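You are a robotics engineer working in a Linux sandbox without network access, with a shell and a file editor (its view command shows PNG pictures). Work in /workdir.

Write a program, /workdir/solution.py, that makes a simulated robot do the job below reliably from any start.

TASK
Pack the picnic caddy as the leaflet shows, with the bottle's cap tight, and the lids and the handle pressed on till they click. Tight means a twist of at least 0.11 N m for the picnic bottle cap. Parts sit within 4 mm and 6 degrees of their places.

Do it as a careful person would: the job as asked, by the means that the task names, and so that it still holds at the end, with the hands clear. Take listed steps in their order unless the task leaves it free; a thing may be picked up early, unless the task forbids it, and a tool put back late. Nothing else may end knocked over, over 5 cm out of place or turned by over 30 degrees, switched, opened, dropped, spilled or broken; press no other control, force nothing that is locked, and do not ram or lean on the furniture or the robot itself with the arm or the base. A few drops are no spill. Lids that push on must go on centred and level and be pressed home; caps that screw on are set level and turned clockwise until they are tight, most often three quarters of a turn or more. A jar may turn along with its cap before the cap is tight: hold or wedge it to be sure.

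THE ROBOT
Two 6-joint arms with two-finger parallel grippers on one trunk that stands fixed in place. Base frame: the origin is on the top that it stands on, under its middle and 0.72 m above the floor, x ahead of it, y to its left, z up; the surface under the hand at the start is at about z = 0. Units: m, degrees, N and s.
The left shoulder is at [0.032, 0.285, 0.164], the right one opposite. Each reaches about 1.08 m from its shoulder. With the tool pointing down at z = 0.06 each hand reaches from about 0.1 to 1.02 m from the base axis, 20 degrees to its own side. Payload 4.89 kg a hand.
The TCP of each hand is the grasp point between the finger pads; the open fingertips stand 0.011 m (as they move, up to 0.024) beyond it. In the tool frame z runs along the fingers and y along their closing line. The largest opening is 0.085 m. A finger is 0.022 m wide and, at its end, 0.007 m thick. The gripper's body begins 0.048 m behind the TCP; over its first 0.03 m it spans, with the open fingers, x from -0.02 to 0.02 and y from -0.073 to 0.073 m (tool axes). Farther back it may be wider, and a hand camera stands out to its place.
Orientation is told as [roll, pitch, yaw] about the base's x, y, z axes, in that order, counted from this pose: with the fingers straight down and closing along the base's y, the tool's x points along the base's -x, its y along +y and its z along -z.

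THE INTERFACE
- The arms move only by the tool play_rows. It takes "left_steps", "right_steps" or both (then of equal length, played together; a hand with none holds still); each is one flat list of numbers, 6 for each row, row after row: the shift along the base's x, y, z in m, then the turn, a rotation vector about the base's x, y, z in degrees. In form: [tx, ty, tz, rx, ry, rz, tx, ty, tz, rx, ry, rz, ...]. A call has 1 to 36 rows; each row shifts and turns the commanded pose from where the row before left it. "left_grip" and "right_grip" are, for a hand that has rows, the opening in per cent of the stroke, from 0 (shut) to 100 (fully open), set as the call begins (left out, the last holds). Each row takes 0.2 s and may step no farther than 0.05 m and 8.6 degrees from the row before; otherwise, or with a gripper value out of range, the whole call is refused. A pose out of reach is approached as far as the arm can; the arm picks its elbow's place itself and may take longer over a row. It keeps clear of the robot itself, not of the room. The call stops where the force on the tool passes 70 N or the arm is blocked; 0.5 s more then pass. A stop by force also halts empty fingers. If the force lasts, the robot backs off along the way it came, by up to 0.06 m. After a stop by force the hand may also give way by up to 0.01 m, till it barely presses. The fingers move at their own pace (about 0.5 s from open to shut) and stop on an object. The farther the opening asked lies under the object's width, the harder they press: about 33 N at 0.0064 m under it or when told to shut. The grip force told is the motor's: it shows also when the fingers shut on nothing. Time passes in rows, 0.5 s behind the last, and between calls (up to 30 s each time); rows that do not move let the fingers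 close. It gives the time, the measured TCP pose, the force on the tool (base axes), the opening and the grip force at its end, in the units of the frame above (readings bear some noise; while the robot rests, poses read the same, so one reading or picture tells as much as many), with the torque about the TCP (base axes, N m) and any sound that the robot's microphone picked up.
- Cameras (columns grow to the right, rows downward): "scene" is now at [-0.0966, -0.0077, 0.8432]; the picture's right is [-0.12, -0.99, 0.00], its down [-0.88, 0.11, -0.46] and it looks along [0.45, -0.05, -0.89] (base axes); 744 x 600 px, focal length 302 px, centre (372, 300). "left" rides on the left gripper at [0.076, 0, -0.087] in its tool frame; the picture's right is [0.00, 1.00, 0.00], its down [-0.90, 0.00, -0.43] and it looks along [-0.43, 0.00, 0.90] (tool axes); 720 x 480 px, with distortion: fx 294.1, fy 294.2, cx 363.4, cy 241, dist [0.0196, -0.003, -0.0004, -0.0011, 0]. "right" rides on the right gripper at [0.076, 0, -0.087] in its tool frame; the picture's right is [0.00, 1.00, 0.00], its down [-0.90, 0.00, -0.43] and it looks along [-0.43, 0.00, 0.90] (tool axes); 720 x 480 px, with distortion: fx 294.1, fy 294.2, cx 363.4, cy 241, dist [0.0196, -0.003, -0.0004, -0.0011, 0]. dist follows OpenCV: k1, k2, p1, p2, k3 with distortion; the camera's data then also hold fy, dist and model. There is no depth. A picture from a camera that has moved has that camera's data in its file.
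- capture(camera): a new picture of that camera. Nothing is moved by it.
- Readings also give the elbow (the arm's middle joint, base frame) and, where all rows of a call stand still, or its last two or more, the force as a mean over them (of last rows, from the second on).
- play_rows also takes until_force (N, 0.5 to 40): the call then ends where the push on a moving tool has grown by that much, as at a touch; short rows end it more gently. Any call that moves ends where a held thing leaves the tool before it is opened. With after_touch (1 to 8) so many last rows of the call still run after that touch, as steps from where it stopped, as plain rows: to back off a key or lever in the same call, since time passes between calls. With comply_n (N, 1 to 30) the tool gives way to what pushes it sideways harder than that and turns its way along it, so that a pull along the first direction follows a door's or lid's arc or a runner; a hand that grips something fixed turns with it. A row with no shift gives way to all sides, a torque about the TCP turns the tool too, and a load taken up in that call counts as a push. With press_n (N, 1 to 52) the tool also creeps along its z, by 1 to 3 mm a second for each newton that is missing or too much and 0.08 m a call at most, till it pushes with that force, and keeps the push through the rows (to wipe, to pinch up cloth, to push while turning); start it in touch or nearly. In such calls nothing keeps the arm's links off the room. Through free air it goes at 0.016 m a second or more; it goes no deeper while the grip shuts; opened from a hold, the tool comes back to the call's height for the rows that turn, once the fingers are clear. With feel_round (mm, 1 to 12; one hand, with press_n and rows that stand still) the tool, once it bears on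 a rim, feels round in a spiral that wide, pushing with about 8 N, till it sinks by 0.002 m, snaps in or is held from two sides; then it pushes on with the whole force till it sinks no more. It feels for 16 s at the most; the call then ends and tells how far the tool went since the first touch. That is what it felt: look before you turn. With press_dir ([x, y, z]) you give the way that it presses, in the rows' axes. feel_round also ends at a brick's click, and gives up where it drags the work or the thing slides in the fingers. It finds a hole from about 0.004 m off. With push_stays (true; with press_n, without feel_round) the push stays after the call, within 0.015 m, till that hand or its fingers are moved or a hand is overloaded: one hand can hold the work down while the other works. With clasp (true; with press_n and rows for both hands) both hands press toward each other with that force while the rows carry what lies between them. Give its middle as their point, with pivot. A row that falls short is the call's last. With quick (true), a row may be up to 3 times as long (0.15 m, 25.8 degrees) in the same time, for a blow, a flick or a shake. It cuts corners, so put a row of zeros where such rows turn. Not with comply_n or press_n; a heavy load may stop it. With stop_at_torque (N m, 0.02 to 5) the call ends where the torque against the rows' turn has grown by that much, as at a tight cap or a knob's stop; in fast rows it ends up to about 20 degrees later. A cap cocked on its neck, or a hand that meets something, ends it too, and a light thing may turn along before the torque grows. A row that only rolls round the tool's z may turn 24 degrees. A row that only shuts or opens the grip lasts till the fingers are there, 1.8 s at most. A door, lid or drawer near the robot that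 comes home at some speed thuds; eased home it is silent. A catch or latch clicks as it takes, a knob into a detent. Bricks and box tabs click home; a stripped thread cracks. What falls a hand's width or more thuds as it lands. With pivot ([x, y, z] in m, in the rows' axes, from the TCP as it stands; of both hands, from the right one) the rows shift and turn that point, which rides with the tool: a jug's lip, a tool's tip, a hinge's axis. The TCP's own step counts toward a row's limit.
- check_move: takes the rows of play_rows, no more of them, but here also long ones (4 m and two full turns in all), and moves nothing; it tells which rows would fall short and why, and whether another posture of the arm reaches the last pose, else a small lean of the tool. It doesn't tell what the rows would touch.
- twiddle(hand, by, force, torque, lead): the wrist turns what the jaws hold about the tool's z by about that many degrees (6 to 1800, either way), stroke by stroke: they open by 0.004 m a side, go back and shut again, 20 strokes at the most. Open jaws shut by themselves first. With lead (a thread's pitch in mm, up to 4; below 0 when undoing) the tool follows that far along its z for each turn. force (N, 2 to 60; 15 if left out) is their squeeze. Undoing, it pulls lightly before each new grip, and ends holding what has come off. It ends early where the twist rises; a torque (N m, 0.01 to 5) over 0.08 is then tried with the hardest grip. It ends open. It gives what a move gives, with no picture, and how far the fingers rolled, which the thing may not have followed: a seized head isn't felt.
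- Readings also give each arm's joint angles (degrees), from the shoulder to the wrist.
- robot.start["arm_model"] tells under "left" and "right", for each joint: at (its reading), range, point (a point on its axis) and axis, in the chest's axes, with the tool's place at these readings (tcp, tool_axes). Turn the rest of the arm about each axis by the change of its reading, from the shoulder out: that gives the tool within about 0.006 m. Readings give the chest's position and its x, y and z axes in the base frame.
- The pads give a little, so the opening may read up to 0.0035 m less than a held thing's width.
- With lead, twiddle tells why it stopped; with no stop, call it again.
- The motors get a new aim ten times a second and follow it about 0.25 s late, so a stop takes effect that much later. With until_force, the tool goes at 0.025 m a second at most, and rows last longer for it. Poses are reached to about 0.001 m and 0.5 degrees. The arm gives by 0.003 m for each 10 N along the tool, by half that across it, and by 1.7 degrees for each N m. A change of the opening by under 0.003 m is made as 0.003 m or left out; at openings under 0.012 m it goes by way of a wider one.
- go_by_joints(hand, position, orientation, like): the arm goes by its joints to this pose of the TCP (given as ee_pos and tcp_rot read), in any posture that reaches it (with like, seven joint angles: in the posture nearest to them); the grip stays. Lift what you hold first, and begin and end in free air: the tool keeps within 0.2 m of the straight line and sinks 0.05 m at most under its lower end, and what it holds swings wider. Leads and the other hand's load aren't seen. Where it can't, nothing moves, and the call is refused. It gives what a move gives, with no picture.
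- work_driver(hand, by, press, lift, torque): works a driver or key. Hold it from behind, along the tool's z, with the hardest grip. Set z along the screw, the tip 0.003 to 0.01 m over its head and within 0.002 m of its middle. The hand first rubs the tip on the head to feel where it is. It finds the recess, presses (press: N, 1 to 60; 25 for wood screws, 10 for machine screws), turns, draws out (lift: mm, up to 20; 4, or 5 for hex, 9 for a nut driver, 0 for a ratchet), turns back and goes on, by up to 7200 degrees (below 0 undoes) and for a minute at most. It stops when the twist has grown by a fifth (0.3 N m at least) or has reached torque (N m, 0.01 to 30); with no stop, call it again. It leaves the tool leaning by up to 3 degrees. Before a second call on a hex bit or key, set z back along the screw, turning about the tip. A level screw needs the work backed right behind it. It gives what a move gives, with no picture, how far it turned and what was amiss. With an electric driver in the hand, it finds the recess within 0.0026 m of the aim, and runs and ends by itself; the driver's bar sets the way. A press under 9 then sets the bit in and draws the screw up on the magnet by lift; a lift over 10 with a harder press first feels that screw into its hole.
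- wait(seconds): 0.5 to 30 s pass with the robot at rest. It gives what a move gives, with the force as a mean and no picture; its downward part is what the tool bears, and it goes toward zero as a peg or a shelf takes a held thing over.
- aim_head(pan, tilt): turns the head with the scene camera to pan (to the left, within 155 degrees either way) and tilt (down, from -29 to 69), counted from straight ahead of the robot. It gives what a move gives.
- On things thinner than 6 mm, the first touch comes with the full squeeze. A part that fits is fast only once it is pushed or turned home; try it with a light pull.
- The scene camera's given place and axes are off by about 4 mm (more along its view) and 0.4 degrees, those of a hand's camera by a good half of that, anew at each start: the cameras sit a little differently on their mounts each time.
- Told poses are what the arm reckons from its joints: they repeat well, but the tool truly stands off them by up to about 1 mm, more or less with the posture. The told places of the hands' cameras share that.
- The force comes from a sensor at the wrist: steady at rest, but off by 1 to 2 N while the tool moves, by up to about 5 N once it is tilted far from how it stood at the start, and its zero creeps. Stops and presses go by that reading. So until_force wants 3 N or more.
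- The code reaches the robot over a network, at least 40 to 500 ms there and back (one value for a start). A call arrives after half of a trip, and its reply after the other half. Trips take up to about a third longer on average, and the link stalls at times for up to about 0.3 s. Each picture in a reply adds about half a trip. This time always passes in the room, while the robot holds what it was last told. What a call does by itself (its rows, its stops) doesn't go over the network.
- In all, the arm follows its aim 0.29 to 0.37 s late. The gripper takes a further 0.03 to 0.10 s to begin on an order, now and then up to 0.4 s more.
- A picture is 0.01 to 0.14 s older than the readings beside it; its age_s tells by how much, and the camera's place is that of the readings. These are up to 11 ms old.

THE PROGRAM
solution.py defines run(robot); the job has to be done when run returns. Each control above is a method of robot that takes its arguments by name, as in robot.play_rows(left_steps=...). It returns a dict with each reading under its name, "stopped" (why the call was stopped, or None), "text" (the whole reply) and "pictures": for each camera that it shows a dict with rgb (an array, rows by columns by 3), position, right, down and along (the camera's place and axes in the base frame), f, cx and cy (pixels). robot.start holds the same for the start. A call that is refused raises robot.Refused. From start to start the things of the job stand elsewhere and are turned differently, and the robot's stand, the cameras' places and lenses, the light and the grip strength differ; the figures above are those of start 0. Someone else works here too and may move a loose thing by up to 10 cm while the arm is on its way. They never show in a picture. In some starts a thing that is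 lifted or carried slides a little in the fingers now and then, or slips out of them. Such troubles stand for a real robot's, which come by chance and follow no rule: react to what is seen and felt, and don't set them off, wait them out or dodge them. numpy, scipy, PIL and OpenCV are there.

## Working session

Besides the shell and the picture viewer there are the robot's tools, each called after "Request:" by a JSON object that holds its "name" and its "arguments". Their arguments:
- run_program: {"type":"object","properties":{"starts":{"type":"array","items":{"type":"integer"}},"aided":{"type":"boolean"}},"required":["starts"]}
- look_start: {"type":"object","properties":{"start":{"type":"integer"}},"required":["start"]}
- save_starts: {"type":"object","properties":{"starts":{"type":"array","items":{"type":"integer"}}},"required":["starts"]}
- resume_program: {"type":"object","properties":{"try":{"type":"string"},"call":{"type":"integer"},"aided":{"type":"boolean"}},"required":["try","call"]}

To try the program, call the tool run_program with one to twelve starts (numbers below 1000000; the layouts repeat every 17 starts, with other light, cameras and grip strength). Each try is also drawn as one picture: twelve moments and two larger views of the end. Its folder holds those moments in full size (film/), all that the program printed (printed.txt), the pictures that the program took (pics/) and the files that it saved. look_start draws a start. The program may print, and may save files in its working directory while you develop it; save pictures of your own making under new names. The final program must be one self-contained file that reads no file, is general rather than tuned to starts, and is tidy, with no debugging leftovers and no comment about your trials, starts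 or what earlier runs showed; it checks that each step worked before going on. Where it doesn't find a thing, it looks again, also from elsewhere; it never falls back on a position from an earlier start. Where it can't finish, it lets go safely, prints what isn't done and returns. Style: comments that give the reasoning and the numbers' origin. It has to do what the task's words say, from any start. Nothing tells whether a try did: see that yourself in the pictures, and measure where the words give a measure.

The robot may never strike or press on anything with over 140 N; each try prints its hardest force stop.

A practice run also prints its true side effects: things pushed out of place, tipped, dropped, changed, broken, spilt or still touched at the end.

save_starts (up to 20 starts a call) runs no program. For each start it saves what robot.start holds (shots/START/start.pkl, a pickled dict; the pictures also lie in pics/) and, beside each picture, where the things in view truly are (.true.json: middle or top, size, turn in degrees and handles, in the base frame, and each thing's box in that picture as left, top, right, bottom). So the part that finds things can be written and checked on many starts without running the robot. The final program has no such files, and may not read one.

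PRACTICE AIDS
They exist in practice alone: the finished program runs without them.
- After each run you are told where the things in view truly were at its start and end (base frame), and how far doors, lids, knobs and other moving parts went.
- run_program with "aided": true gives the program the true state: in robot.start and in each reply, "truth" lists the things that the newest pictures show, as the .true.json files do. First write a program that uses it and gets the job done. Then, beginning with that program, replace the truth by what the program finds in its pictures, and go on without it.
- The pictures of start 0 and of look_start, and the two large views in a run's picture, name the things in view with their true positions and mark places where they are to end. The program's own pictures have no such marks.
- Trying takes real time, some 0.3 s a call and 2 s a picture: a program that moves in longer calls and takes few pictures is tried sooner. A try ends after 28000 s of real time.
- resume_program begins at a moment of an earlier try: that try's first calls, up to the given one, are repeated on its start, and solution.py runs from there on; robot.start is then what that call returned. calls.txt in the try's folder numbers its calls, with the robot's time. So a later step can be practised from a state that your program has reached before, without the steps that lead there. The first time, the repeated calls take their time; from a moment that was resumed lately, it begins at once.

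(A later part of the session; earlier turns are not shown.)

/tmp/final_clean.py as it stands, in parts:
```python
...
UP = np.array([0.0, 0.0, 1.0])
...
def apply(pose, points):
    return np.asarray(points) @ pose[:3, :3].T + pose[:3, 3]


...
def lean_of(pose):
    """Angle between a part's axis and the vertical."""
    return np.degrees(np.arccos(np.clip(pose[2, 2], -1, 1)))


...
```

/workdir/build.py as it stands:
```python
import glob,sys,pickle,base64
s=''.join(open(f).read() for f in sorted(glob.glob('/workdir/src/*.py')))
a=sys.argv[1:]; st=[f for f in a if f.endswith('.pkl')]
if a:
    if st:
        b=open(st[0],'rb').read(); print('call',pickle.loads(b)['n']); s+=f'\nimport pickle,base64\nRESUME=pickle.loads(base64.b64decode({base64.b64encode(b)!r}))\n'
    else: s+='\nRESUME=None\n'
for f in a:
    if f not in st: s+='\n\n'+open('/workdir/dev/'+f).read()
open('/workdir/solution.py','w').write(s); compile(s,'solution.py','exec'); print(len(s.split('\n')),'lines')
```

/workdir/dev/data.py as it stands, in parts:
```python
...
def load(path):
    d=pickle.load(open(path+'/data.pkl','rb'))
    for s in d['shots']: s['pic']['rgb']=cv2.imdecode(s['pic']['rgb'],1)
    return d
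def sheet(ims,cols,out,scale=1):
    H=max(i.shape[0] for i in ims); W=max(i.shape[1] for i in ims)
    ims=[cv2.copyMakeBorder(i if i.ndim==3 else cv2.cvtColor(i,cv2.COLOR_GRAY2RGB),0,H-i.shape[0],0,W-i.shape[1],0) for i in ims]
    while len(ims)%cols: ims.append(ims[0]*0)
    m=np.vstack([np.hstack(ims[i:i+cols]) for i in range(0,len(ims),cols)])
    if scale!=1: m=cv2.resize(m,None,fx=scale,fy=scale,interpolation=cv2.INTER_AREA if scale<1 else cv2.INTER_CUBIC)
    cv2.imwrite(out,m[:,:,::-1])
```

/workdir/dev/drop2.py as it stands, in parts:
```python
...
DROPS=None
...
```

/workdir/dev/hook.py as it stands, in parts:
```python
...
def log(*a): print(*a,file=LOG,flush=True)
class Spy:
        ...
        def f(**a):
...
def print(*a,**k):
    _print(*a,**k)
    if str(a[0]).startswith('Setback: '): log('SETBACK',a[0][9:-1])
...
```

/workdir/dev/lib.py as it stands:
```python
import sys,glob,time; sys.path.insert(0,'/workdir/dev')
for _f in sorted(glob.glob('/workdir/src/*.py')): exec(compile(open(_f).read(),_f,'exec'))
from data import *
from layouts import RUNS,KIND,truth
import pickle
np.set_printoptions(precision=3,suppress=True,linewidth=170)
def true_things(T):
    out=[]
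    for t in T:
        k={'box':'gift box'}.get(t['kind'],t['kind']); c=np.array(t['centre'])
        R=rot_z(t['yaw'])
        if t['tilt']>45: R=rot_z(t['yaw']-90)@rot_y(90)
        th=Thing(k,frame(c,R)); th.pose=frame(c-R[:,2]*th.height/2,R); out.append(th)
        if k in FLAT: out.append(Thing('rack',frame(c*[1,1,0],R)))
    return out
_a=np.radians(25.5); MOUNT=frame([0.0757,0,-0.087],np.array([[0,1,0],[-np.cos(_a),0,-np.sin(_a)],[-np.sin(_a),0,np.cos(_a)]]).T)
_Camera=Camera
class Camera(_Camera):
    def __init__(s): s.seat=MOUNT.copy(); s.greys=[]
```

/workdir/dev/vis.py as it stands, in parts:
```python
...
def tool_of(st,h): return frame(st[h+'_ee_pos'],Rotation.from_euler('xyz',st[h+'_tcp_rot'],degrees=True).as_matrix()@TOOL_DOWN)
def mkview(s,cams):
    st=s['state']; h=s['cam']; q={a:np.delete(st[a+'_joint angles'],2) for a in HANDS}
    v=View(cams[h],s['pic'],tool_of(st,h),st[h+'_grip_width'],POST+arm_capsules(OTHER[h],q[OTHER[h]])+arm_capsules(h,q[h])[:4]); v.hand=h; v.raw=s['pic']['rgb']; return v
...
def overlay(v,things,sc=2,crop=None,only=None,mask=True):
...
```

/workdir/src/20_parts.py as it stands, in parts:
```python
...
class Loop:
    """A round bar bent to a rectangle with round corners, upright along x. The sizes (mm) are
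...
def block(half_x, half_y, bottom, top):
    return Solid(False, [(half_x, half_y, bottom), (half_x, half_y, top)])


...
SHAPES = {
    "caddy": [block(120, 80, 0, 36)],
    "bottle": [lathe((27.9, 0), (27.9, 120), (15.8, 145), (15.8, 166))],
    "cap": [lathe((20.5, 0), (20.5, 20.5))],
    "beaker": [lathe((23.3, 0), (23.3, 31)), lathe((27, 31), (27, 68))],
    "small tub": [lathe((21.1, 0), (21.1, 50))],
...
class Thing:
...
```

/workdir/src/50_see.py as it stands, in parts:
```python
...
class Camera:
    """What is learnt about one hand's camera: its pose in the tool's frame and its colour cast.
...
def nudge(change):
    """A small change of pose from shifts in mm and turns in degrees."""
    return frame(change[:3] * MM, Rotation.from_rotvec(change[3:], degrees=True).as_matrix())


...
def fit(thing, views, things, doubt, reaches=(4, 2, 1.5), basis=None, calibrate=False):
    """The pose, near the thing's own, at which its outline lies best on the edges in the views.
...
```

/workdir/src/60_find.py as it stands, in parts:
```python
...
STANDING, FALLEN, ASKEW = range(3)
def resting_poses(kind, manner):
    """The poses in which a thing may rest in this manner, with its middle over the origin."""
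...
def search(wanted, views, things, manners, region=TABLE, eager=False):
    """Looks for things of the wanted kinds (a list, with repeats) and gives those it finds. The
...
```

```bash
cd /workdir && grep -E "FOOLED|fit handle d=.*|short|swing|snap" runs/049_start227/log.txt | sed -n '/FOOLED/,$p' | cut -c1-130 | grep -v "swing 0"
```

```text
   FOOLED 5.231548169310799
     fit handle d=[-1.53  0.17  0.05] r=[-0.09 -0.42  0.02] share=0.54 n=61 err=[ 0.2  7.6 -1.9]
     fit handle d=[ 0.41 -1.    0.05] r=[ 0.76  0.07 -0.01] share=0.36 n=62 err=[ 4.   8.  -1.8]
     fit handle d=[0.02 0.43 0.05] r=[-0.37 -0.21  0.02] share=0.40 n=56 err=[-4.1  7.7 -1.8]
   short [ 0.25  0.12 28.23]
     fit handle d=[-1.76  0.2   0.06] r=[-0.09 -0.7  -0.  ] share=0.50 n=63 err=[ 1.   5.6 -0.1]
     fit handle d=[ 0.59 -0.36  0.02] r=[ 0.35  0.13 -0.  ] share=0.45 n=55 err=[ 5.3  6.1 -0.1]
     fit handle d=[1.28 1.02 0.04] r=[-0.78  0.24  0.03] share=0.45 n=57 err=[-2.7  6.9 -0.2]
   short [ 0.39  0.29 30.14]
   short [ 0.19  0.32 31.3 ]
   short [-1.04 -0.73 30.  ]
   short [ 0.2  -0.83 28.71]
   short [ 0.06 -0.38 31.4 ]
     fit handle d=[-1.37  0.83  0.02] r=[-0.5  -0.46  0.  ] share=0.46 n=57 err=[ 2.3  4.1 -1.9]
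     fit handle d=[-3.09 -1.36  0.12] r=[ 0.9 -1.1 -0. ] share=0.50 n=53 err=[ 5.7  1.  -1.7]
     fit handle d=[-0.12  0.37  0.02] r=[-0.42  0.03 -0.02] share=0.45 n=61 err=[-2.   4.1 -1.9]
   short [ 0.18  0.67 30.  ]
   short [-0.07  0.7  30.1 ]
   short [-0.11 -0.4  29.8 ]
   short [ 0.55  0.17 30.1 ]
   short [ 0.    0.17 29.9 ]
     fit handle d=[-3.81  0.74  0.02] r=[-0.46 -1.41  0.02] share=0.46 n=55 err=[ 3.4  0.7 -1.4]
     fit handle d=[ 0.42 -0.89  0.06] r=[0.55 0.08 0.02] share=0.45 n=62 err=[ 7.2  1.1 -1.3]
     fit handle d=[-3.79  1.24 -0.02] r=[-0.91 -1.35  0.  ] share=0.59 n=54 err=[-0.2 -3.  -1.1]
   short [-0.37  0.6   3.16]
#447 t=803 play_ r n=6 {'press_n': 25, 'press_dir': [0, 0, -1]} p=[465.9 -35.6 209.4] F=[-3.6 -3.7 18.5] T=[-0.03 -0.06  0.  ] w=1
```

```bash
cd /workdir/dev && export OMP_NUM_THREADS=1 && cat > t_sw.py <<'EOF'
from vis import *
out=pickle.load(open('/tmp/flatheld.pkl','rb')); G=[]; E=[]
for run,s,x in out:
    if x['kind']!='handle' or s['state'][s['cam']+'_grip_width']>0.02: continue
    if s['pic']['rgb'].ndim<3: s['pic']['rgb']=cv2.imdecode(s['pic']['rgb'],1)
    c=Camera(); c.seat=s['seat']; v=mkview(s,{s['cam']:c}); B=x['basis']
    t=Thing('handle',x['before']); things=[Thing(k,p) for k,p in s['things'] if k!='handle']+[t]
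    def F(p,roll=0,sw=0):
        t.pose=B@nudge(np.array([0,0,0,roll,sw,0]))@np.linalg.inv(B)@p
        return fit(t,[v],things,x['doubt'],(6,4,2,1.5),B)[:2]
    ref,rs=F(x['before'])
    d=lambda p: np.linalg.norm((p-ref)[:2,3])*1000
    G.append(rs-max([sh for p,sh in (F(ref,0,w) for w in (-4,-2,2,4)) if d(p)>1]+[0]))
    row=[]
    for fool in (-5,-3.5,-2,-1.2,1.2,2,3.5,5):
        p,sh=F(x['before'],0,fool); q,qs=max((F(p,*w) for w in ((-3,0),(3,0),(0,-2),(0,2),(0,-4),(0,4))),key=lambda f:f[1])
        row.append([d(p),d(q if qs>sh+0.05 else p)])
    E.append(row)
E=np.array(E); print(np.sort(G).round(2)); print('within 1 mm, plain',(E[...,0]<1).mean(0).round(2),'\n with neighbours   ',(E[...,1]<1).mean(0).round(2))
EOF
time python t_sw.py
```

```text
[-0.03 -0.02 -0.01 -0.   -0.   -0.    0.    0.01  0.01  0.01  0.01  0.01  0.01  0.02  0.02  0.02  0.02  0.03  0.03  0.03  0.04  0.04  0.05  0.05  0.05  0.05  0.06  0.08]
within 1 mm, plain [0.   0.   0.18 0.75 0.86 0.   0.   0.  ] 
 with neighbours    [0.54 0.32 0.39 0.79 0.89 0.61 0.93 0.82]
real	0m43.177s
user	0m42.981s
sys	0m0.159s
```

```bash
cd /workdir && export OMP_NUM_THREADS=1 && cat > dev/drop3.py <<'EOF'
RNG=np.random.default_rng(); DROPS={'handle':RNG.uniform(0.05,0.5)}
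EOF
cd dev && python - <<'EOF'
from vis import *
for shp in (SHAPES['handle'],[block(14, 3.5, 0, 152), block(21, 12, 26, 30), Loop(44, 158, 195, 12, 5.5)]):
    SHAPES['handle']=shp; p=resting_poses('handle',FALLEN)[0]; print(p[:3,3]*1000,lean_of(p),len(Thing('handle',p).skin))
EOF
cd .. && python build.py hook.py drop2.py drop3.py runs/046_start227/state2.pkl
```

```text
[-100.938    0.      13.075] 92.0 408
[-100.189    0.      13.04 ] 92.0 376
call 355
2238 lines
```

Request:
{"name": "resume_program", "arguments": {"try": "046_start227", "call": 355, "aided": true}}

```text
start 227: the program ran to its end; ended at 782 s after 53 calls; force stops 0; side effects: none; picture: runs/050_start227/film.png
truly, at the start (base frame, m): picnic caddy middle [0.466, -0.039, 0.018], turned 89.0 degrees; small picnic tub middle [0.2, 0.204, 0.025], turned 16.0 degrees; medium picnic tub middle [0.294, 0.364, 0.03], turned 9.0 degrees; large picnic tub middle [0.346, 0.268, 0.035], turned 20.0 degrees; picnic bottle middle [0.234, 0.022, 0.083], turned -75.0 degrees; picnic beaker middle [0.156, -0.097, 0.034], turned -7.0 degrees; picnic beaker middle [0.493, 0.204, 0.034], turned 86.0 degrees; picnic fork middle [0.282, -0.356, 0.074], turned -90.0 degrees; picnic spoon middle [0.278, -0.304, 0.073], turned -90.0 degrees; small tub lid middle [0.516, 0.321, 0.007], turned -157.0 degrees; medium tub lid middle [0.292, 0.135, 0.007], turned -150.0 degrees; large tub lid middle [0.403, 0.139, 0.007], turned -118.0 degrees; picnic bottle cap middle [0.339, 0.049, 0.011], turned 172.0 degrees; caddy handle middle [0.42, -0.35, 0.108], turned -90.0 degrees; leaflet middle [0.666, 0.318, 0.133], turned -92.0 degrees
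truly, at the end (base frame, m): picnic caddy middle [0.466, -0.039, 0.018], turned 89.0 degrees; small picnic tub middle [0.509, -0.119, 0.031], turned -135.0 degrees; medium picnic tub middle [0.51, -0.038, 0.036], turned -12.0 degrees; large picnic tub middle [0.51, 0.041, 0.041], turned -55.0 degrees; picnic bottle middle [0.426, -0.117, 0.089], turned -119.0 degrees; picnic beaker middle [0.426, 0.041, 0.04], turned -33.0 degrees; picnic beaker middle [0.426, 0.041, 0.077], turned 46.0 degrees; picnic fork middle [0.416, -0.06, 0.075], turned 89.0 degrees; picnic spoon middle [0.418, -0.017, 0.074], turned 89.0 degrees; small tub lid middle [0.509, -0.119, 0.053], turned 65.0 degrees; medium tub lid middle [0.51, -0.038, 0.063], turned 150.0 degrees; large tub lid middle [0.51, 0.041, 0.073], turned -169.0 degrees; picnic bottle cap middle [0.426, -0.117, 0.165], turned 154.0 degrees; caddy handle middle [0.466, -0.039, 0.11], turned 90.0 degrees
Setback: the handle has slipped out of the fingers.
The caddy is packed.
calls 408 shots 10 sim 782s real 107s
```

```bash
cd /workdir/dev && export OMP_NUM_THREADS=1 && python - <<'EOF'
import glob,re,collections
C=collections.defaultdict(list)
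for f in sorted(glob.glob('/workdir/runs/0[2-4]*/log.txt')):
    if re.search(r'/04[089]_',f): continue
    for blk in open(f).read().split('== pack the ')[1:]:
        kind=blk.split('\n')[0]; blk=blk.split('\n== ')[0]
        if 'stopover' in blk or 'DROP' in blk or 'SETBACK' in blk: continue
        n=blk.count('   short')
        if n: C[kind].append(n)
for k,v in C.items(): print(k.ljust(11),len(v),sorted(collections.Counter(v).items()))
EOF
cat > t_cut.py <<'EOF'
from vis import *
out=[]
for f in sorted(glob.glob('/workdir/runs/0[2-4]*/data.pkl')):
    try: D=pickle.load(open(f,'rb'))
    except Exception: continue
    for s in D['shots']:
      for kind in ('fork','spoon'):
        T=[t for t in s['truth'] if t['kind']==kind]
        F=[x for x in s.get('fits',[]) if x['kind']==kind]
        if not T or T[0]['tilt']<70 or not F or s['state'][s['cam']+'_grip_width']<0.05: continue
        x=max(F,key=lambda x:x['share']*min(x['n'],60)); h=s['cam']; cam=tool_of(s['state'],h)@s['seat']
        loc=(apply(x['after'],0.07*UP)-cam[:3,3])@cam[:3,:3]
        if loc[2]<0.05 or abs(loc[0]/loc[2])>0.8 or abs(loc[1]/loc[2])>0.6 or x['share']<0.4 or x['n']<50: continue
        out.append((np.linalg.norm(loc),f.split('/')[-2],s,x))
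out.sort(key=lambda o:o[0]); pickle.dump(out,open('/tmp/cutlie.pkl','wb'))
ims=[]
for kind in ('fork','spoon'):
    seen=set(); print(kind,sum(o[3]['kind']==kind for o in out),np.mean([o[3]['share'] for o in out if o[3]['kind']==kind]))
    for o in out:
        if o[3]['kind']!=kind or o[1] in seen or len(seen)==3: continue
        seen.add(o[1]); s=dict(o[2]); s['pic']=dict(s['pic'],rgb=cv2.imdecode(s['pic']['rgb'],1)); c=Camera(); c.seat=s['seat']; v=mkview(s,{s['cam']:c})
        t=Thing(kind,o[3]['after']); ims.append(overlay(v,[t],sc=3,crop=(t.middle,260,900),only=[t],mask=False))
sheet(ims,6,'/tmp/a.png')
EOF
python t_cut.py
```

```text
bottle      39 [(1, 39)]
cap         52 [(1, 51), (2, 1)]
beaker      103 [(1, 101), (2, 2)]
spoon       34 [(1, 33), (2, 1)]
fork        31 [(1, 29), (2, 2)]
small tub   33 [(1, 31), (2, 2)]
medium tub  33 [(1, 32), (2, 1)]
large tub   34 [(1, 34)]
small lid   35 [(1, 30), (2, 3), (4, 1), (6, 1)]
medium lid  31 [(1, 25), (2, 4), (5, 1), (6, 1)]
large lid   33 [(1, 30), (2, 1), (3, 1), (4, 1)]
handle      27 [(1, 24), (2, 3)]
fork 17 0.6557986132360885
spoon 44 0.7552683999394353
```

View /tmp/a.png

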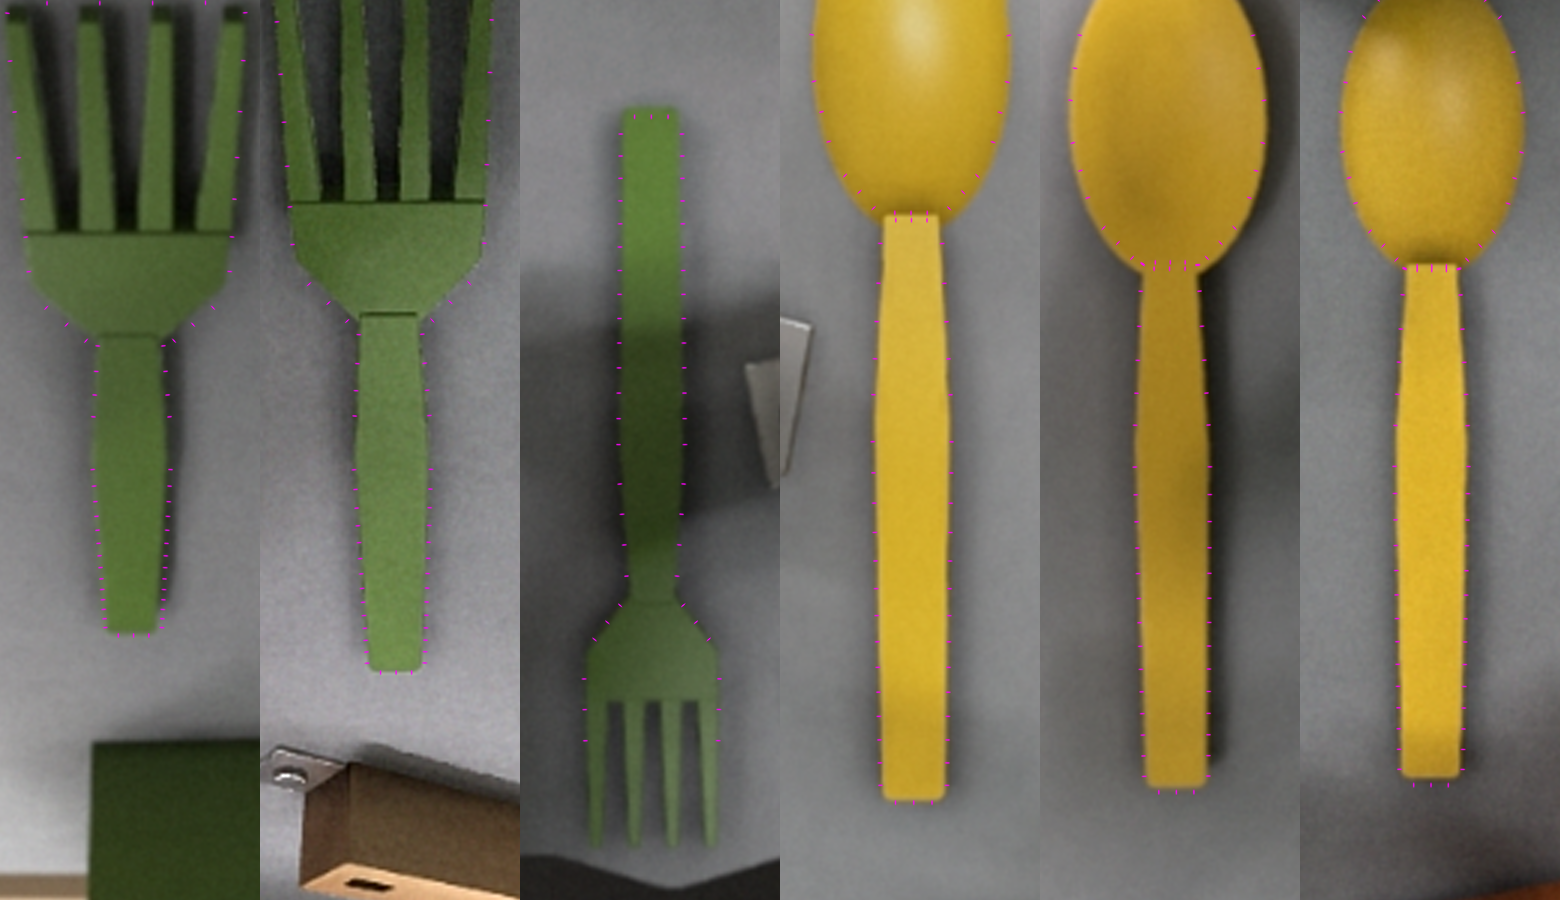

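```bash
cd /workdir && export OMP_NUM_THREADS=1 && python build.py && awk 'length>120' solution.py; python -m pyflakes solution.py 2>&1 | head; cp solution.py dev/final_v4.py; diff dev/final_v3.py dev/final_v4.py | grep -c '^[<>]'; grep -n "open(\|pickle\|truth" solution.py
```

```text
2107 lines
python3.13: No module named pyflakes
70
```

Request:
{"name": "run_program", "arguments": {"starts": [235,236,237,238,239]}}

```text
start 235: the program ran to its end; ended at 794 s after 392 calls; force stops 0; side effects: none; picture: runs/051_start235/film.png
truly, at the start (base frame, m): picnic caddy middle [0.324, -0.241, 0.018], turned 160.0 degrees; small picnic tub middle [0.452, 0.019, 0.025], turned 70.0 degrees; medium picnic tub middle [0.1, 0.111, 0.03], turned 165.0 degrees; large picnic tub middle [0.186, 0.301, 0.035], turned -143.0 degrees; picnic bottle middle [0.583, -0.413, 0.083], turned -139.0 degrees; picnic beaker middle [0.539, -0.223, 0.034], turned 137.0 degrees; picnic beaker middle [0.322, 0.207, 0.034], turned 6.0 degrees; small tub lid middle [0.282, -0.054, 0.007], turned 178.0 degrees; medium tub lid middle [0.492, 0.225, 0.007], turned -52.0 degrees; large tub lid middle [0.063, -0.09, 0.007], turned -169.0 degrees; picnic bottle cap middle [0.237, -0.615, 0.011], turned 18.0 degrees; picnic gift box middle [0.71, -0.7, 0.105], turned -86.0 degrees; leaflet middle [0.679, 0.087, 0.133], turned -91.0 degrees
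truly, at the end (base frame, m): picnic caddy middle [0.324, -0.241, 0.018], turned 160.0 degrees; medium picnic tub middle [0.339, -0.199, 0.036], turned 56.0 degrees; large picnic tub middle [0.264, -0.173, 0.041], turned 127.0 degrees; picnic bottle middle [0.387, -0.306, 0.089], turned -156.0 degrees; picnic beaker middle [0.237, -0.251, 0.077], turned 87.0 degrees; picnic beaker middle [0.237, -0.251, 0.04], turned -93.0 degrees; picnic fork middle [0.328, -0.295, 0.075], turned 160.0 degrees; picnic spoon middle [0.287, -0.281, 0.074], turned 160.0 degrees; small tub lid middle [0.414, -0.227, 0.053], turned -161.0 degrees; medium tub lid middle [0.339, -0.199, 0.063], turned -42.0 degrees; large tub lid middle [0.264, -0.173, 0.073], turned 121.0 degrees; picnic bottle cap middle [0.387, -0.306, 0.165], turned 38.0 degrees; caddy handle middle [0.324, -0.241, 0.11], turned 161.0 degrees
The caddy is packed.

start 236: the program ran to its end; ended at 778 s after 390 calls; force stops 0; side effects: none; picture: runs/051_start236/film.png
truly, at the start (base frame, m): picnic caddy middle [0.289, -0.135, 0.018], turned 130.0 degrees; small picnic tub middle [0.539, 0.343, 0.025], turned -175.0 degrees; medium picnic tub middle [0.401, 0.171, 0.03], turned 78.0 degrees; large picnic tub middle [0.328, 0.285, 0.035], turned 73.0 degrees; picnic bottle middle [0.506, -0.055, 0.083], turned 129.0 degrees; picnic beaker middle [0.509, -0.165, 0.034], turned -69.0 degrees; picnic beaker middle [0.42, 0.072, 0.034], turned -176.0 degrees; picnic fork middle [0.282, -0.406, 0.074], turned -90.0 degrees; picnic spoon middle [0.278, -0.354, 0.073], turned -90.0 degrees; small tub lid middle [0.243, 0.209, 0.007], turned 174.0 degrees; medium tub lid middle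 [0.177, 0.096, 0.007], turned -136.0 degrees; large tub lid middle [0.234, 0.442, 0.007], turned 142.0 degrees; picnic bottle cap middle [0.35, -0.496, 0.011], turned -112.0 degrees; caddy handle middle [0.42, -0.4, 0.108], turned -90.0 degrees; picnic gift box middle [0.71, -0.55, 0.105], turned -86.0 degrees; leaflet middle [0.685, 0.234, 0.133], turned -89.0 degrees
truly, at the end (base frame, m): picnic caddy middle [0.289, -0.135, 0.018], turned 130.0 degrees; medium picnic tub middle [0.322, -0.108, 0.036], turned 7.0 degrees; large picnic tub middle [0.271, -0.046, 0.041], turned -26.0 degrees; picnic bottle middle [0.312, -0.222, 0.089], turned 142.0 degrees; picnic beaker middle [0.207, -0.1, 0.04], turned -59.0 degrees; picnic beaker middle [0.207, -0.099, 0.077], turned 164.0 degrees; picnic fork middle [0.264, -0.184, 0.075], turned 130.0 degrees; picnic spoon middle [0.237, -0.151, 0.074], turned 130.0 degrees; small tub lid middle [0.374, -0.168, 0.053], turned 145.0 degrees; medium tub lid middle [0.322, -0.108, 0.063], turned -156.0 degrees; large tub lid middle [0.271, -0.046, 0.073], turned 172.0 degrees; picnic bottle cap middle [0.312, -0.222, 0.165], turned -10.0 degrees; caddy handle middle [0.289, -0.135, 0.11], turned 130.0 degrees
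The caddy is packed.

start 237: the program ran to its end; ended at 753 s after 383 calls; force stops 0; side effects: none; picture: runs/051_start237/film.png
truly, at the start (base frame, m): picnic caddy middle [0.281, -0.241, 0.018], turned 146.0 degrees; small picnic tub middle [0.257, 0.168, 0.025], turned -84.0 degrees; medium picnic tub middle [0.331, 0.37, 0.03], turned 125.0 degrees; large picnic tub middle [0.426, -0.053, 0.035], turned 156.0 degrees; picnic bottle middle [0.519, -0.23, 0.083], turned 143.0 degrees; picnic beaker middle [0.187, -0.05, 0.034], turned -113.0 degrees; picnic beaker middle [0.222, 0.251, 0.034], turned 76.0 degrees; small tub lid middle [0.35, 0.16, 0.007], turned 180.0 degrees; medium tub lid middle [0.437, 0.177, 0.007], turned -91.0 degrees; large tub lid middle [0.256, 0.068, 0.007], turned -53.0 degrees; picnic bottle cap middle [0.443, -0.491, 0.011], turned -56.0 degrees; caddy handle middle [0.37, -0.45, 0.108], turned -90.0 degrees; leaflet middle [0.648, 0.132, 0.133], turned -87.0 degrees; picnic gift box middle [0.66, -0.6, 0.105], turned -86.0 degrees
truly, at the end (base frame, m): picnic caddy middle [0.281, -0.242, 0.018], turned 146.0 degrees; small picnic tub middle [0.371, -0.25, 0.031], turned -98.0 degrees; medium picnic tub middle [0.306, -0.206, 0.036], turned 70.0 degrees; large picnic tub middle [0.24, -0.16, 0.041], turned 132.0 degrees; picnic bottle middle [0.326, -0.32, 0.089], turned 91.0 degrees; picnic beaker middle [0.192, -0.229, 0.04], turned -98.0 degrees; picnic beaker middle [0.193, -0.229, 0.077], turned 32.0 degrees; picnic fork middle [0.271, -0.296, 0.075], turned 146.0 degrees; picnic spoon middle [0.235, -0.269, 0.074], turned 146.0 degrees; small tub lid middle [0.371, -0.25,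 0.053], turned -94.0 degrees; medium tub lid middle [0.306, -0.206, 0.063], turned -95.0 degrees; large tub lid middle [0.24, -0.16, 0.073], turned -87.0 degrees; picnic bottle cap middle [0.326, -0.32, 0.165], turned -70.0 degrees; caddy handle middle [0.281, -0.242, 0.11], turned 146.0 degrees
The caddy is packed.

start 238: the program ran to its end; ended at 762 s after 402 calls; force stops 0; side effects: none; picture: runs/051_start238/film.png
truly, at the start (base frame, m): picnic caddy middle [0.319, -0.074, 0.018], turned -92.0 degrees; small picnic tub middle [0.506, 0.133, 0.025], turned -103.0 degrees; medium picnic tub middle [0.292, 0.362, 0.03], turned 83.0 degrees; large picnic tub middle [0.217, 0.14, 0.035], turned -172.0 degrees; picnic bottle middle [0.164, -0.333, 0.083], turned 50.0 degrees; picnic beaker middle [0.501, -0.388, 0.034], turned -21.0 degrees; picnic beaker middle [0.475, -0.105, 0.034], turned 56.0 degrees; picnic fork middle [0.282, -0.406, 0.074], turned -90.0 degrees; picnic spoon middle [0.278, -0.354, 0.073], turned -90.0 degrees; small tub lid middle [0.322, 0.276, 0.007], turned -14.0 degrees; medium tub lid middle [0.41, 0.136, 0.007], turned -12.0 degrees; large tub lid middle [0.14, 0.3, 0.007], turned -66.0 degrees; picnic bottle cap middle [0.502, -0.269, 0.011], turned -84.0 degrees; caddy handle middle [0.42, -0.4, 0.108], turned -90.0 degrees; leaflet middle [0.675, 0.122, 0.133], turned -97.0 degrees; picnic gift box middle [0.71, -0.55, 0.105], turned -86.0 degrees
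truly, at the end (base frame, m): picnic caddy middle [0.32, -0.074, 0.018], turned -92.0 degrees; small picnic tub middle [0.279, 0.006, 0.031], turned -75.0 degrees; medium picnic tub middle [0.277, -0.074, 0.036], turned 151.0 degrees; large picnic tub middle [0.274, -0.152, 0.041], turned -133.0 degrees; picnic bottle middle [0.363, 0.003, 0.089], turned 28.0 degrees; picnic beaker middle [0.357, -0.154, 0.077], turned 47.0 degrees; picnic beaker middle [0.357, -0.155, 0.04], turned 63.0 degrees; picnic fork middle [0.372, -0.054, 0.075], turned -92.0 degrees; picnic spoon middle [0.369, -0.097, 0.074], turned -92.0 degrees; small tub lid middle [0.279, 0.006, 0.053], turned 104.0 degrees; medium tub lid middle [0.277, -0.074, 0.063], turned 96.0 degrees; large tub lid middle [0.274, -0.152, 0.073], turned 163.0 degrees; picnic bottle cap middle [0.363, 0.003, 0.165], turned -40.0 degrees; caddy handle middle [0.32, -0.074, 0.11], turned -92.0 degrees
Setback: the beaker is not where it was.
The caddy is packed.

start 239: the program ran to its end; ended at 845 s after 397 calls; force stops 0; side effects: none; picture: runs/051_start239/film.png
truly, at the start (base frame, m): picnic caddy middle [0.409, -0.218, 0.018], turned -178.0 degrees; small picnic tub middle [0.12, -0.075, 0.025], turned 101.0 degrees; medium picnic tub middle [0.349, 0.121, 0.03], turned -72.0 degrees; large picnic tub middle [0.421, 0.303, 0.035], turned 23.0 degrees; picnic bottle middle [0.581, -0.327, 0.083], turned -168.0 degrees; picnic beaker middle [0.175, -0.519, 0.034], turned 170.0 degrees; picnic beaker middle [0.52, -0.04, 0.034], turned -69.0 degrees; picnic fork middle [0.283, -0.556, 0.074], turned -90.0 degrees; small tub lid middle [0.47, 0.098, 0.007], turned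 -95.0 degrees; medium tub lid middle [0.328, -0.052, 0.007], turned -73.0 degrees; large tub lid middle [0.253, 0.118, 0.007], turned 6.0 degrees; picnic bottle cap middle [0.182, -0.323, 0.011], turned -147.0 degrees; caddy handle middle [0.42, -0.55, 0.108], turned -90.0 degrees; leaflet middle [0.681, 0.017, 0.133], turned -91.0 degrees; picnic gift box middle [0.71, -0.7, 0.105], turned -86.0 degrees
truly, at the end (base frame, m): picnic caddy middle [0.409, -0.218, 0.018], turned -178.0 degrees; small picnic tub middle [0.488, -0.172, 0.031], turned -159.0 degrees; medium picnic tub middle [0.408, -0.175, 0.036], turned -89.0 degrees; large picnic tub middle [0.328, -0.178, 0.041], turned 36.0 degrees; picnic bottle middle [0.491, -0.253, 0.089], turned 175.0 degrees; picnic beaker middle [0.331, -0.26, 0.077], turned -166.0 degrees; picnic beaker middle [0.331, -0.261, 0.04], turned -127.0 degrees; picnic fork middle [0.433, -0.267, 0.075], turned -178.0 degrees; picnic spoon middle [0.39, -0.269, 0.074], turned -178.0 degrees; small tub lid middle [0.488, -0.172, 0.053], turned -152.0 degrees; medium tub lid middle [0.408, -0.175, 0.063], turned -41.0 degrees; large tub lid middle [0.328, -0.178, 0.073], turned -12.0 degrees; picnic bottle cap middle [0.491, -0.253, 0.165], turned -109.0 degrees; caddy handle middle [0.409, -0.218, 0.11], turned -178.0 degrees
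Setback: the beaker is not where it was.
The caddy is packed.
```

View /workdir/runs/051_start236/film.png

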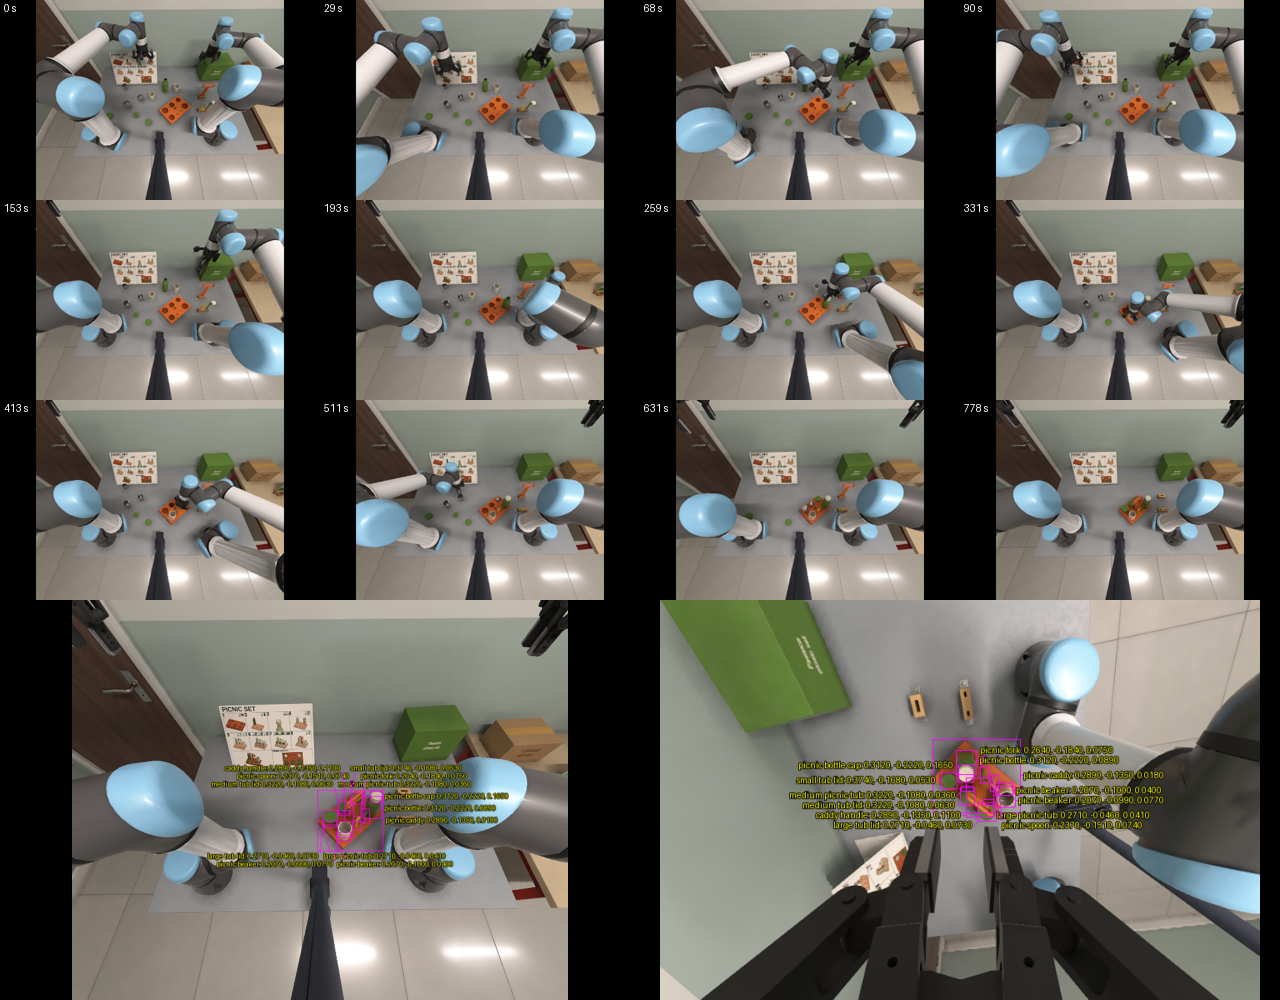

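Request:
{"name": "run_program", "arguments": {"starts": [240,241,242,243,244,245]}}

```text
start 240: the program ran to its end; ended at 881 s after 415 calls; force stops 0; side effects: none; picture: runs/052_start240/film.png
truly, at the start (base frame, m): picnic caddy middle [0.37, 0.005, 0.018], turned 176.0 degrees; small picnic tub middle [0.215, -0.136, 0.025], turned 15.0 degrees; medium picnic tub middle [0.392, 0.465, 0.03], turned -51.0 degrees; large picnic tub middle [0.353, 0.281, 0.035], turned -25.0 degrees; picnic beaker middle [0.558, -0.292, 0.034], turned -50.0 degrees; picnic beaker middle [0.21, 0.162, 0.034], turned 81.0 degrees; picnic fork middle [0.282, -0.406, 0.074], turned -90.0 degrees; picnic spoon middle [0.278, -0.354, 0.073], turned -90.0 degrees; small tub lid middle [0.445, 0.294, 0.007], turned 113.0 degrees; medium tub lid middle [0.278, 0.425, 0.007], turned -129.0 degrees; large tub lid middle [0.219, 0.264, 0.007], turned -47.0 degrees; picnic bottle cap middle [0.145, -0.301, 0.011], turned 32.0 degrees; caddy handle middle [0.42, -0.4, 0.108], turned -90.0 degrees; leaflet middle [0.67, 0.256, 0.133], turned -91.0 degrees
truly, at the end (base frame, m): picnic caddy middle [0.37, 0.005, 0.018], turned 176.0 degrees; small picnic tub middle [0.453, 0.041, 0.031], turned -129.0 degrees; medium picnic tub middle [0.374, 0.048, 0.036], turned -75.0 degrees; large picnic tub middle [0.294, 0.054, 0.041], turned -19.0 degrees; picnic bottle middle [0.448, -0.041, 0.089], turned -24.0 degrees; picnic beaker middle [0.288, -0.03, 0.077], turned 3.0 degrees; picnic beaker middle [0.287, -0.03, 0.04], turned 87.0 degrees; picnic fork middle [0.388, -0.046, 0.075], turned 176.0 degrees; picnic spoon middle [0.345, -0.044,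 0.074], turned 176.0 degrees; small tub lid middle [0.453, 0.041, 0.053], turned 49.0 degrees; medium tub lid middle [0.374, 0.048, 0.063], turned -103.0 degrees; large tub lid middle [0.294, 0.054, 0.073], turned -61.0 degrees; picnic bottle cap middle [0.448, -0.041, 0.165], turned 97.0 degrees; caddy handle middle [0.37, 0.005, 0.11], turned 176.0 degrees
Setback: the beaker is not where it was.
The caddy is packed.

start 241: the program ran to its end; ended at 853 s after 422 calls; force stops 0; side effects: none; picture: runs/052_start241/film.png
truly, at the start (base frame, m): picnic caddy middle [0.319, -0.044, 0.018], turned 10.0 degrees; small picnic tub middle [0.429, 0.129, 0.025], turned 90.0 degrees; medium picnic tub middle [0.346, 0.328, 0.03], turned 117.0 degrees; large picnic tub middle [0.305, 0.138, 0.035], turned -92.0 degrees; picnic bottle middle [0.424, -0.203, 0.083], turned -100.0 degrees; picnic beaker middle [0.263, -0.574, 0.034], turned 77.0 degrees; picnic beaker middle [0.511, 0.047, 0.034], turned 131.0 degrees; picnic fork middle [0.282, -0.456, 0.074], turned -90.0 degrees; small tub lid middle [0.505, 0.223, 0.007], turned 86.0 degrees; medium tub lid middle [0.18, 0.139, 0.007], turned 2.0 degrees; large tub lid middle [0.173, 0.296, 0.007], turned 1.0 degrees; picnic bottle cap middle [0.315, -0.29, 0.011], turned 23.0 degrees; caddy handle middle [0.42, -0.45, 0.108], turned -90.0 degrees; leaflet middle [0.668, 0.211, 0.133], turned -92.0 degrees; picnic gift box middle [0.71, -0.6, 0.105], turned -86.0 degrees
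truly, at the end (base frame, m): picnic caddy middle [0.319, -0.044, 0.018], turned 10.0 degrees; small picnic tub middle [0.249, -0.1, 0.031], turned -138.0 degrees; medium picnic tub middle [0.327, -0.086, 0.036], turned 17.0 degrees; large picnic tub middle [0.406, -0.072, 0.041], turned -132.0 degrees; picnic bottle middle [0.235, -0.017, 0.089], turned -65.0 degrees; picnic beaker middle [0.391, 0.008, 0.077], turned 176.0 degrees; picnic beaker middle [0.391, 0.008, 0.04], turned 131.0 degrees; picnic fork middle [0.289, 0.002, 0.075], turned 9.0 degrees; picnic spoon middle [0.332, 0.01, 0.074], turned 10.0 degrees; small tub lid middle [0.249, -0.1, 0.053], turned 156.0 degrees; medium tub lid middle [0.327, -0.086, 0.063], turned 81.0 degrees; large tub lid middle [0.406, -0.072, 0.073], turned -30.0 degrees; picnic bottle cap middle [0.235, -0.017, 0.165], turned 76.0 degrees; caddy handle middle [0.319, -0.044, 0.11], turned 9.0 degrees
The caddy is packed.

start 242: the program ran to its end; ended at 1493 s after 739 calls; force stops 0; side effects: none; picture: runs/052_start242/film.png
truly, at the start (base frame, m): picnic caddy middle [0.395, 0.264, 0.018], turned -6.0 degrees; small picnic tub middle [0.17, 0.254, 0.025], turned 141.0 degrees; large picnic tub middle [0.304, 0.6, 0.035], turned -153.0 degrees; picnic bottle middle [0.568, 0.073, 0.083], turned -24.0 degrees; picnic beaker middle [0.143, 0.08, 0.034], turned 9.0 degrees; picnic beaker middle [0.44, 0.058, 0.034], turned 38.0 degrees; picnic fork middle [0.282, -0.156, 0.074], turned -90.0 degrees; picnic spoon middle [0.278, -0.104, 0.073], turned -90.0 degrees; small tub lid middle [0.307, 0.402, 0.007], turned 172.0 degrees; medium tub lid middle [0.201, 0.382, 0.007],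 turned 106.0 degrees; large tub lid middle [0.111, 0.553, 0.007], turned -154.0 degrees; picnic bottle cap middle [0.14, -0.112, 0.011], turned -34.0 degrees; caddy handle middle [0.42, -0.15, 0.108], turned -90.0 degrees
truly, at the end (base frame, m): picnic caddy middle [0.395, 0.264, 0.018], turned -6.0 degrees; small picnic tub middle [0.313, 0.229, 0.031], turned 120.0 degrees; medium picnic tub middle [0.392, 0.222, 0.036], turned 70.0 degrees; large picnic tub middle [0.47, 0.214, 0.041], turned 153.0 degrees; picnic bottle middle [0.32, 0.311, 0.089], turned -47.0 degrees; picnic beaker middle [0.478, 0.295, 0.04], turned 16.0 degrees; picnic beaker middle [0.477, 0.295, 0.077], turned 63.0 degrees; picnic fork middle [0.378, 0.316, 0.075], turned -6.0 degrees; picnic spoon middle [0.422, 0.313, 0.074], turned -6.0 degrees; small tub lid middle [0.313, 0.229, 0.053], turned -15.0 degrees; medium tub lid middle [0.392, 0.222, 0.063], turned 51.0 degrees; large tub lid middle [0.47, 0.214, 0.073], turned 70.0 degrees; picnic bottle cap middle [0.32, 0.311, 0.165], turned -30.0 degrees; caddy handle middle [0.395, 0.264, 0.11], turned -6.0 degrees
Setback: the fork does not go into its place.
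The caddy is packed.

start 243: the program ran to its end; ended at 746 s after 399 calls; force stops 0; side effects: none; picture: runs/052_start243/film.png
truly, at the start (base frame, m): picnic caddy middle [0.365, -0.232, 0.018], turned -87.0 degrees; small picnic tub middle [0.442, -0.007, 0.025], turned -122.0 degrees; medium picnic tub middle [0.476, 0.235, 0.03], turned -132.0 degrees; large picnic tub middle [0.28, 0.221, 0.035], turned -96.0 degrees; picnic bottle middle [0.589, -0.24, 0.083], turned 175.0 degrees; picnic beaker middle [0.428, -0.439, 0.034], turned 164.0 degrees; picnic beaker middle [0.421, 0.125, 0.034], turned -132.0 degrees; small tub lid middle [0.08, -0.1, 0.007], turned -27.0 degrees; medium tub lid middle [0.198, -0.116, 0.007], turned 1.0 degrees; large tub lid middle [0.299, 0.013, 0.007], turned -52.0 degrees; picnic bottle cap middle [0.145, -0.226, 0.011], turned 89.0 degrees; caddy handle middle [0.42, -0.55, 0.108], turned -90.0 degrees; leaflet middle [0.663, 0.043, 0.133], turned -82.0 degrees; picnic gift box middle [0.71, -0.7, 0.105], turned -86.0 degrees
truly, at the end (base frame, m): picnic caddy middle [0.365, -0.232, 0.018], turned -87.0 degrees; small picnic tub middle [0.319, -0.154, 0.031], turned -90.0 degrees; medium picnic tub middle [0.322, -0.234, 0.036], turned -119.0 degrees; large picnic tub middle [0.328, -0.314, 0.041], turned -53.0 degrees; picnic bottle middle [0.401, -0.15, 0.089], turned 168.0 degrees; picnic beaker middle [0.411, -0.309, 0.04], turned 161.0 degrees; picnic beaker middle [0.411, -0.308, 0.077], turned 178.0 degrees; picnic fork middle [0.414, -0.208, 0.075], turned -87.0 degrees; picnic spoon middle [0.418, -0.251, 0.074], turned -87.0 degrees; small tub lid middle [0.319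, -0.154, 0.053], turned -95.0 degrees; medium tub lid middle [0.322, -0.234, 0.063], turned 64.0 degrees; large tub lid middle [0.328, -0.314, 0.073], turned 11.0 degrees; picnic bottle cap middle [0.401, -0.15, 0.165], turned 131.0 degrees; caddy handle middle [0.365, -0.232, 0.11], turned -87.0 degrees
The caddy is packed.

start 244: the program ran to its end; ended at 813 s after 435 calls; force stops 0; side effects: none; picture: runs/052_start244/film.png
truly, at the start (base frame, m): picnic caddy middle [0.466, -0.039, 0.018], turned 89.0 degrees; small picnic tub middle [0.2, 0.204, 0.025], turned 16.0 degrees; medium picnic tub middle [0.294, 0.364, 0.03], turned 9.0 degrees; large picnic tub middle [0.346, 0.268, 0.035], turned 20.0 degrees; picnic bottle middle [0.234, 0.022, 0.083], turned -75.0 degrees; picnic beaker middle [0.156, -0.097, 0.034], turned -7.0 degrees; picnic beaker middle [0.493, 0.204, 0.034], turned 86.0 degrees; picnic fork middle [0.282, -0.356, 0.074], turned -90.0 degrees; picnic spoon middle [0.278, -0.304, 0.073], turned -90.0 degrees; small tub lid middle [0.516, 0.321, 0.007], turned -157.0 degrees; medium tub lid middle [0.292, 0.135, 0.007], turned -150.0 degrees; large tub lid middle [0.403, 0.139, 0.007], turned -118.0 degrees; picnic bottle cap middle [0.339, 0.049, 0.011], turned 172.0 degrees; caddy handle middle [0.42, -0.35, 0.108], turned -90.0 degrees; leaflet middle [0.666, 0.318, 0.133], turned -92.0 degrees
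truly, at the end (base frame, m): picnic caddy middle [0.466, -0.038, 0.018], turned 89.0 degrees; small picnic tub middle [0.509, -0.119, 0.031], turned -135.0 degrees; medium picnic tub middle [0.509, -0.039, 0.036], turned -22.0 degrees; large picnic tub middle [0.51, 0.041, 0.041], turned 59.0 degrees; picnic bottle middle [0.425, -0.119, 0.089], turned -84.0 degrees; picnic beaker middle [0.427, 0.043, 0.04], turned 12.0 degrees; picnic beaker middle [0.428, 0.042, 0.077], turned 84.0 degrees; picnic fork middle [0.415, -0.06, 0.075], turned 89.0 degrees; picnic spoon middle [0.416, -0.016, 0.074], turned 89.0 degrees; small tub lid middle [0.509, -0.119, 0.053], turned -13.0 degrees; medium tub lid middle [0.509, -0.039, 0.063], turned 149.0 degrees; large tub lid middle [0.51, 0.041, 0.073], turned -169.0 degrees; picnic bottle cap middle [0.425, -0.119, 0.165], turned 129.0 degrees; caddy handle middle [0.466, -0.038, 0.11], turned 90.0 degrees
Setback: the small lid has slipped out of the fingers.
The caddy is packed.

start 245: the program ran to its end; ended at 830 s after 456 calls; force stops 0; side effects: none; picture: runs/052_start245/film.png
truly, at the start (base frame, m): picnic caddy middle [0.316, -0.027, 0.018], turned 175.0 degrees; small picnic tub middle [0.401, 0.105, 0.025], turned 163.0 degrees; medium picnic tub middle [0.507, 0.244, 0.03], turned 52.0 degrees; large picnic tub middle [0.531, -0.044, 0.035], turned 55.0 degrees; picnic bottle middle [0.516, -0.259, 0.083], turned 32.0 degrees; picnic beaker middle [0.334, 0.204, 0.034], turned -5.0 degrees; picnic fork middle [0.282, -0.356, 0.074], turned -90.0 degrees; picnic spoon middle [0.278, -0.304, 0.073], turned -90.0 degrees; small tub lid middle [0.402, 0.32, 0.007],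 turned -59.0 degrees; medium tub lid middle [0.312, 0.333, 0.007], turned -178.0 degrees; large tub lid middle [0.121, 0.158, 0.007], turned -29.0 degrees; picnic bottle cap middle [0.499, -0.345, 0.011], turned 43.0 degrees; caddy handle middle [0.42, -0.35, 0.108], turned -90.0 degrees; leaflet middle [0.679, 0.253, 0.133], turned -94.0 degrees; picnic gift box middle [0.71, -0.5, 0.105], turned -86.0 degrees
truly, at the end (base frame, m): picnic caddy middle [0.316, -0.027, 0.018], turned 175.0 degrees; small picnic tub middle [0.399, 0.008, 0.031], turned -61.0 degrees; medium picnic tub middle [0.32, 0.016, 0.036], turned 28.0 degrees; large picnic tub middle [0.24, 0.023, 0.041], turned 60.0 degrees; picnic bottle middle [0.392, -0.074, 0.089], turned 32.0 degrees; picnic beaker middle [0.233, -0.06, 0.077], turned -179.0 degrees; picnic beaker middle [0.234, -0.06, 0.04], turned -30.0 degrees; picnic fork middle [0.334, -0.079, 0.075], turned 175.0 degrees; picnic spoon middle [0.29, -0.076, 0.074], turned 175.0 degrees; small tub lid middle [0.399, 0.008, 0.053], turned -104.0 degrees; medium tub lid middle [0.32, 0.016, 0.063], turned -153.0 degrees; large tub lid middle [0.24, 0.023, 0.073], turned -33.0 degrees; picnic bottle cap middle [0.392, -0.074, 0.165], turned 49.0 degrees; caddy handle middle [0.316, -0.027, 0.11], turned 176.0 degrees
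The caddy is packed.
```

```bash
cd /workdir && ls runs/052_start242/pics | grep png | sort -n | awk -F_ '$1>150 && $1<720' | tr '\n' ' '; echo; grep capture runs/052_start242/calls.txt | awk '$1>130 && $1<580 {printf "%s ", $1}'
```

```text
152_left.png 156_left.png 159_left.png 162_left.png 166_left.png 169_left.png 172_left.png 176_left.png 179_left.png 182_left.png 185_left.png 189_right.png 192_right.png 195_right.png 201_left.png 203_left.png 209_left.png 212_left.png 219_left.png 225_left.png 227_left.png 233_left.png 235_left.png 243_left.png 247_left.png 249_left.png 282_left.png 286_left.png 288_left.png 294_left.png 297_left.png 304_left.png 308_left.png 310_left.png 317_left.png 319_left.png 326_left.png 330_left.png 332_left.png 339_left.png 341_left.png 348_left.png 352_left.png 355_left.png 361_left.png 363_left.png 370_left.png 372_left.png 400_left.png 403_left.png 431_left.png 433_left.png 461_left.png 463_left.png 496_left.png 498_left.png 528_left.png 530_left.png 563_left.png 565_left.png 598_left.png 600_left.png 628_left.png 630_left.png 637_left.png 641_left.png 643_left.png 649_left.png 651_left.png 659_left.png 663_left.png 665_left.png 671_left.png 673_left.png 680_left.png 684_left.png 686_left.png 693_left.png 695_left.png 702_left.png 706_left.png 708_left.png 715_left.png 717_left.png 
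131 134 137 140 143 146 149 152 155 158 161 166 168 174 176 183 188 190 196 198 205 209 211 241 245 247 253 255 262 266 268 274 276 283 287 289 295 297 304 308 310 316 318 325 327 354 356 383 385 412 414 446 448 477 479 511 513 545 547 574 576 
```

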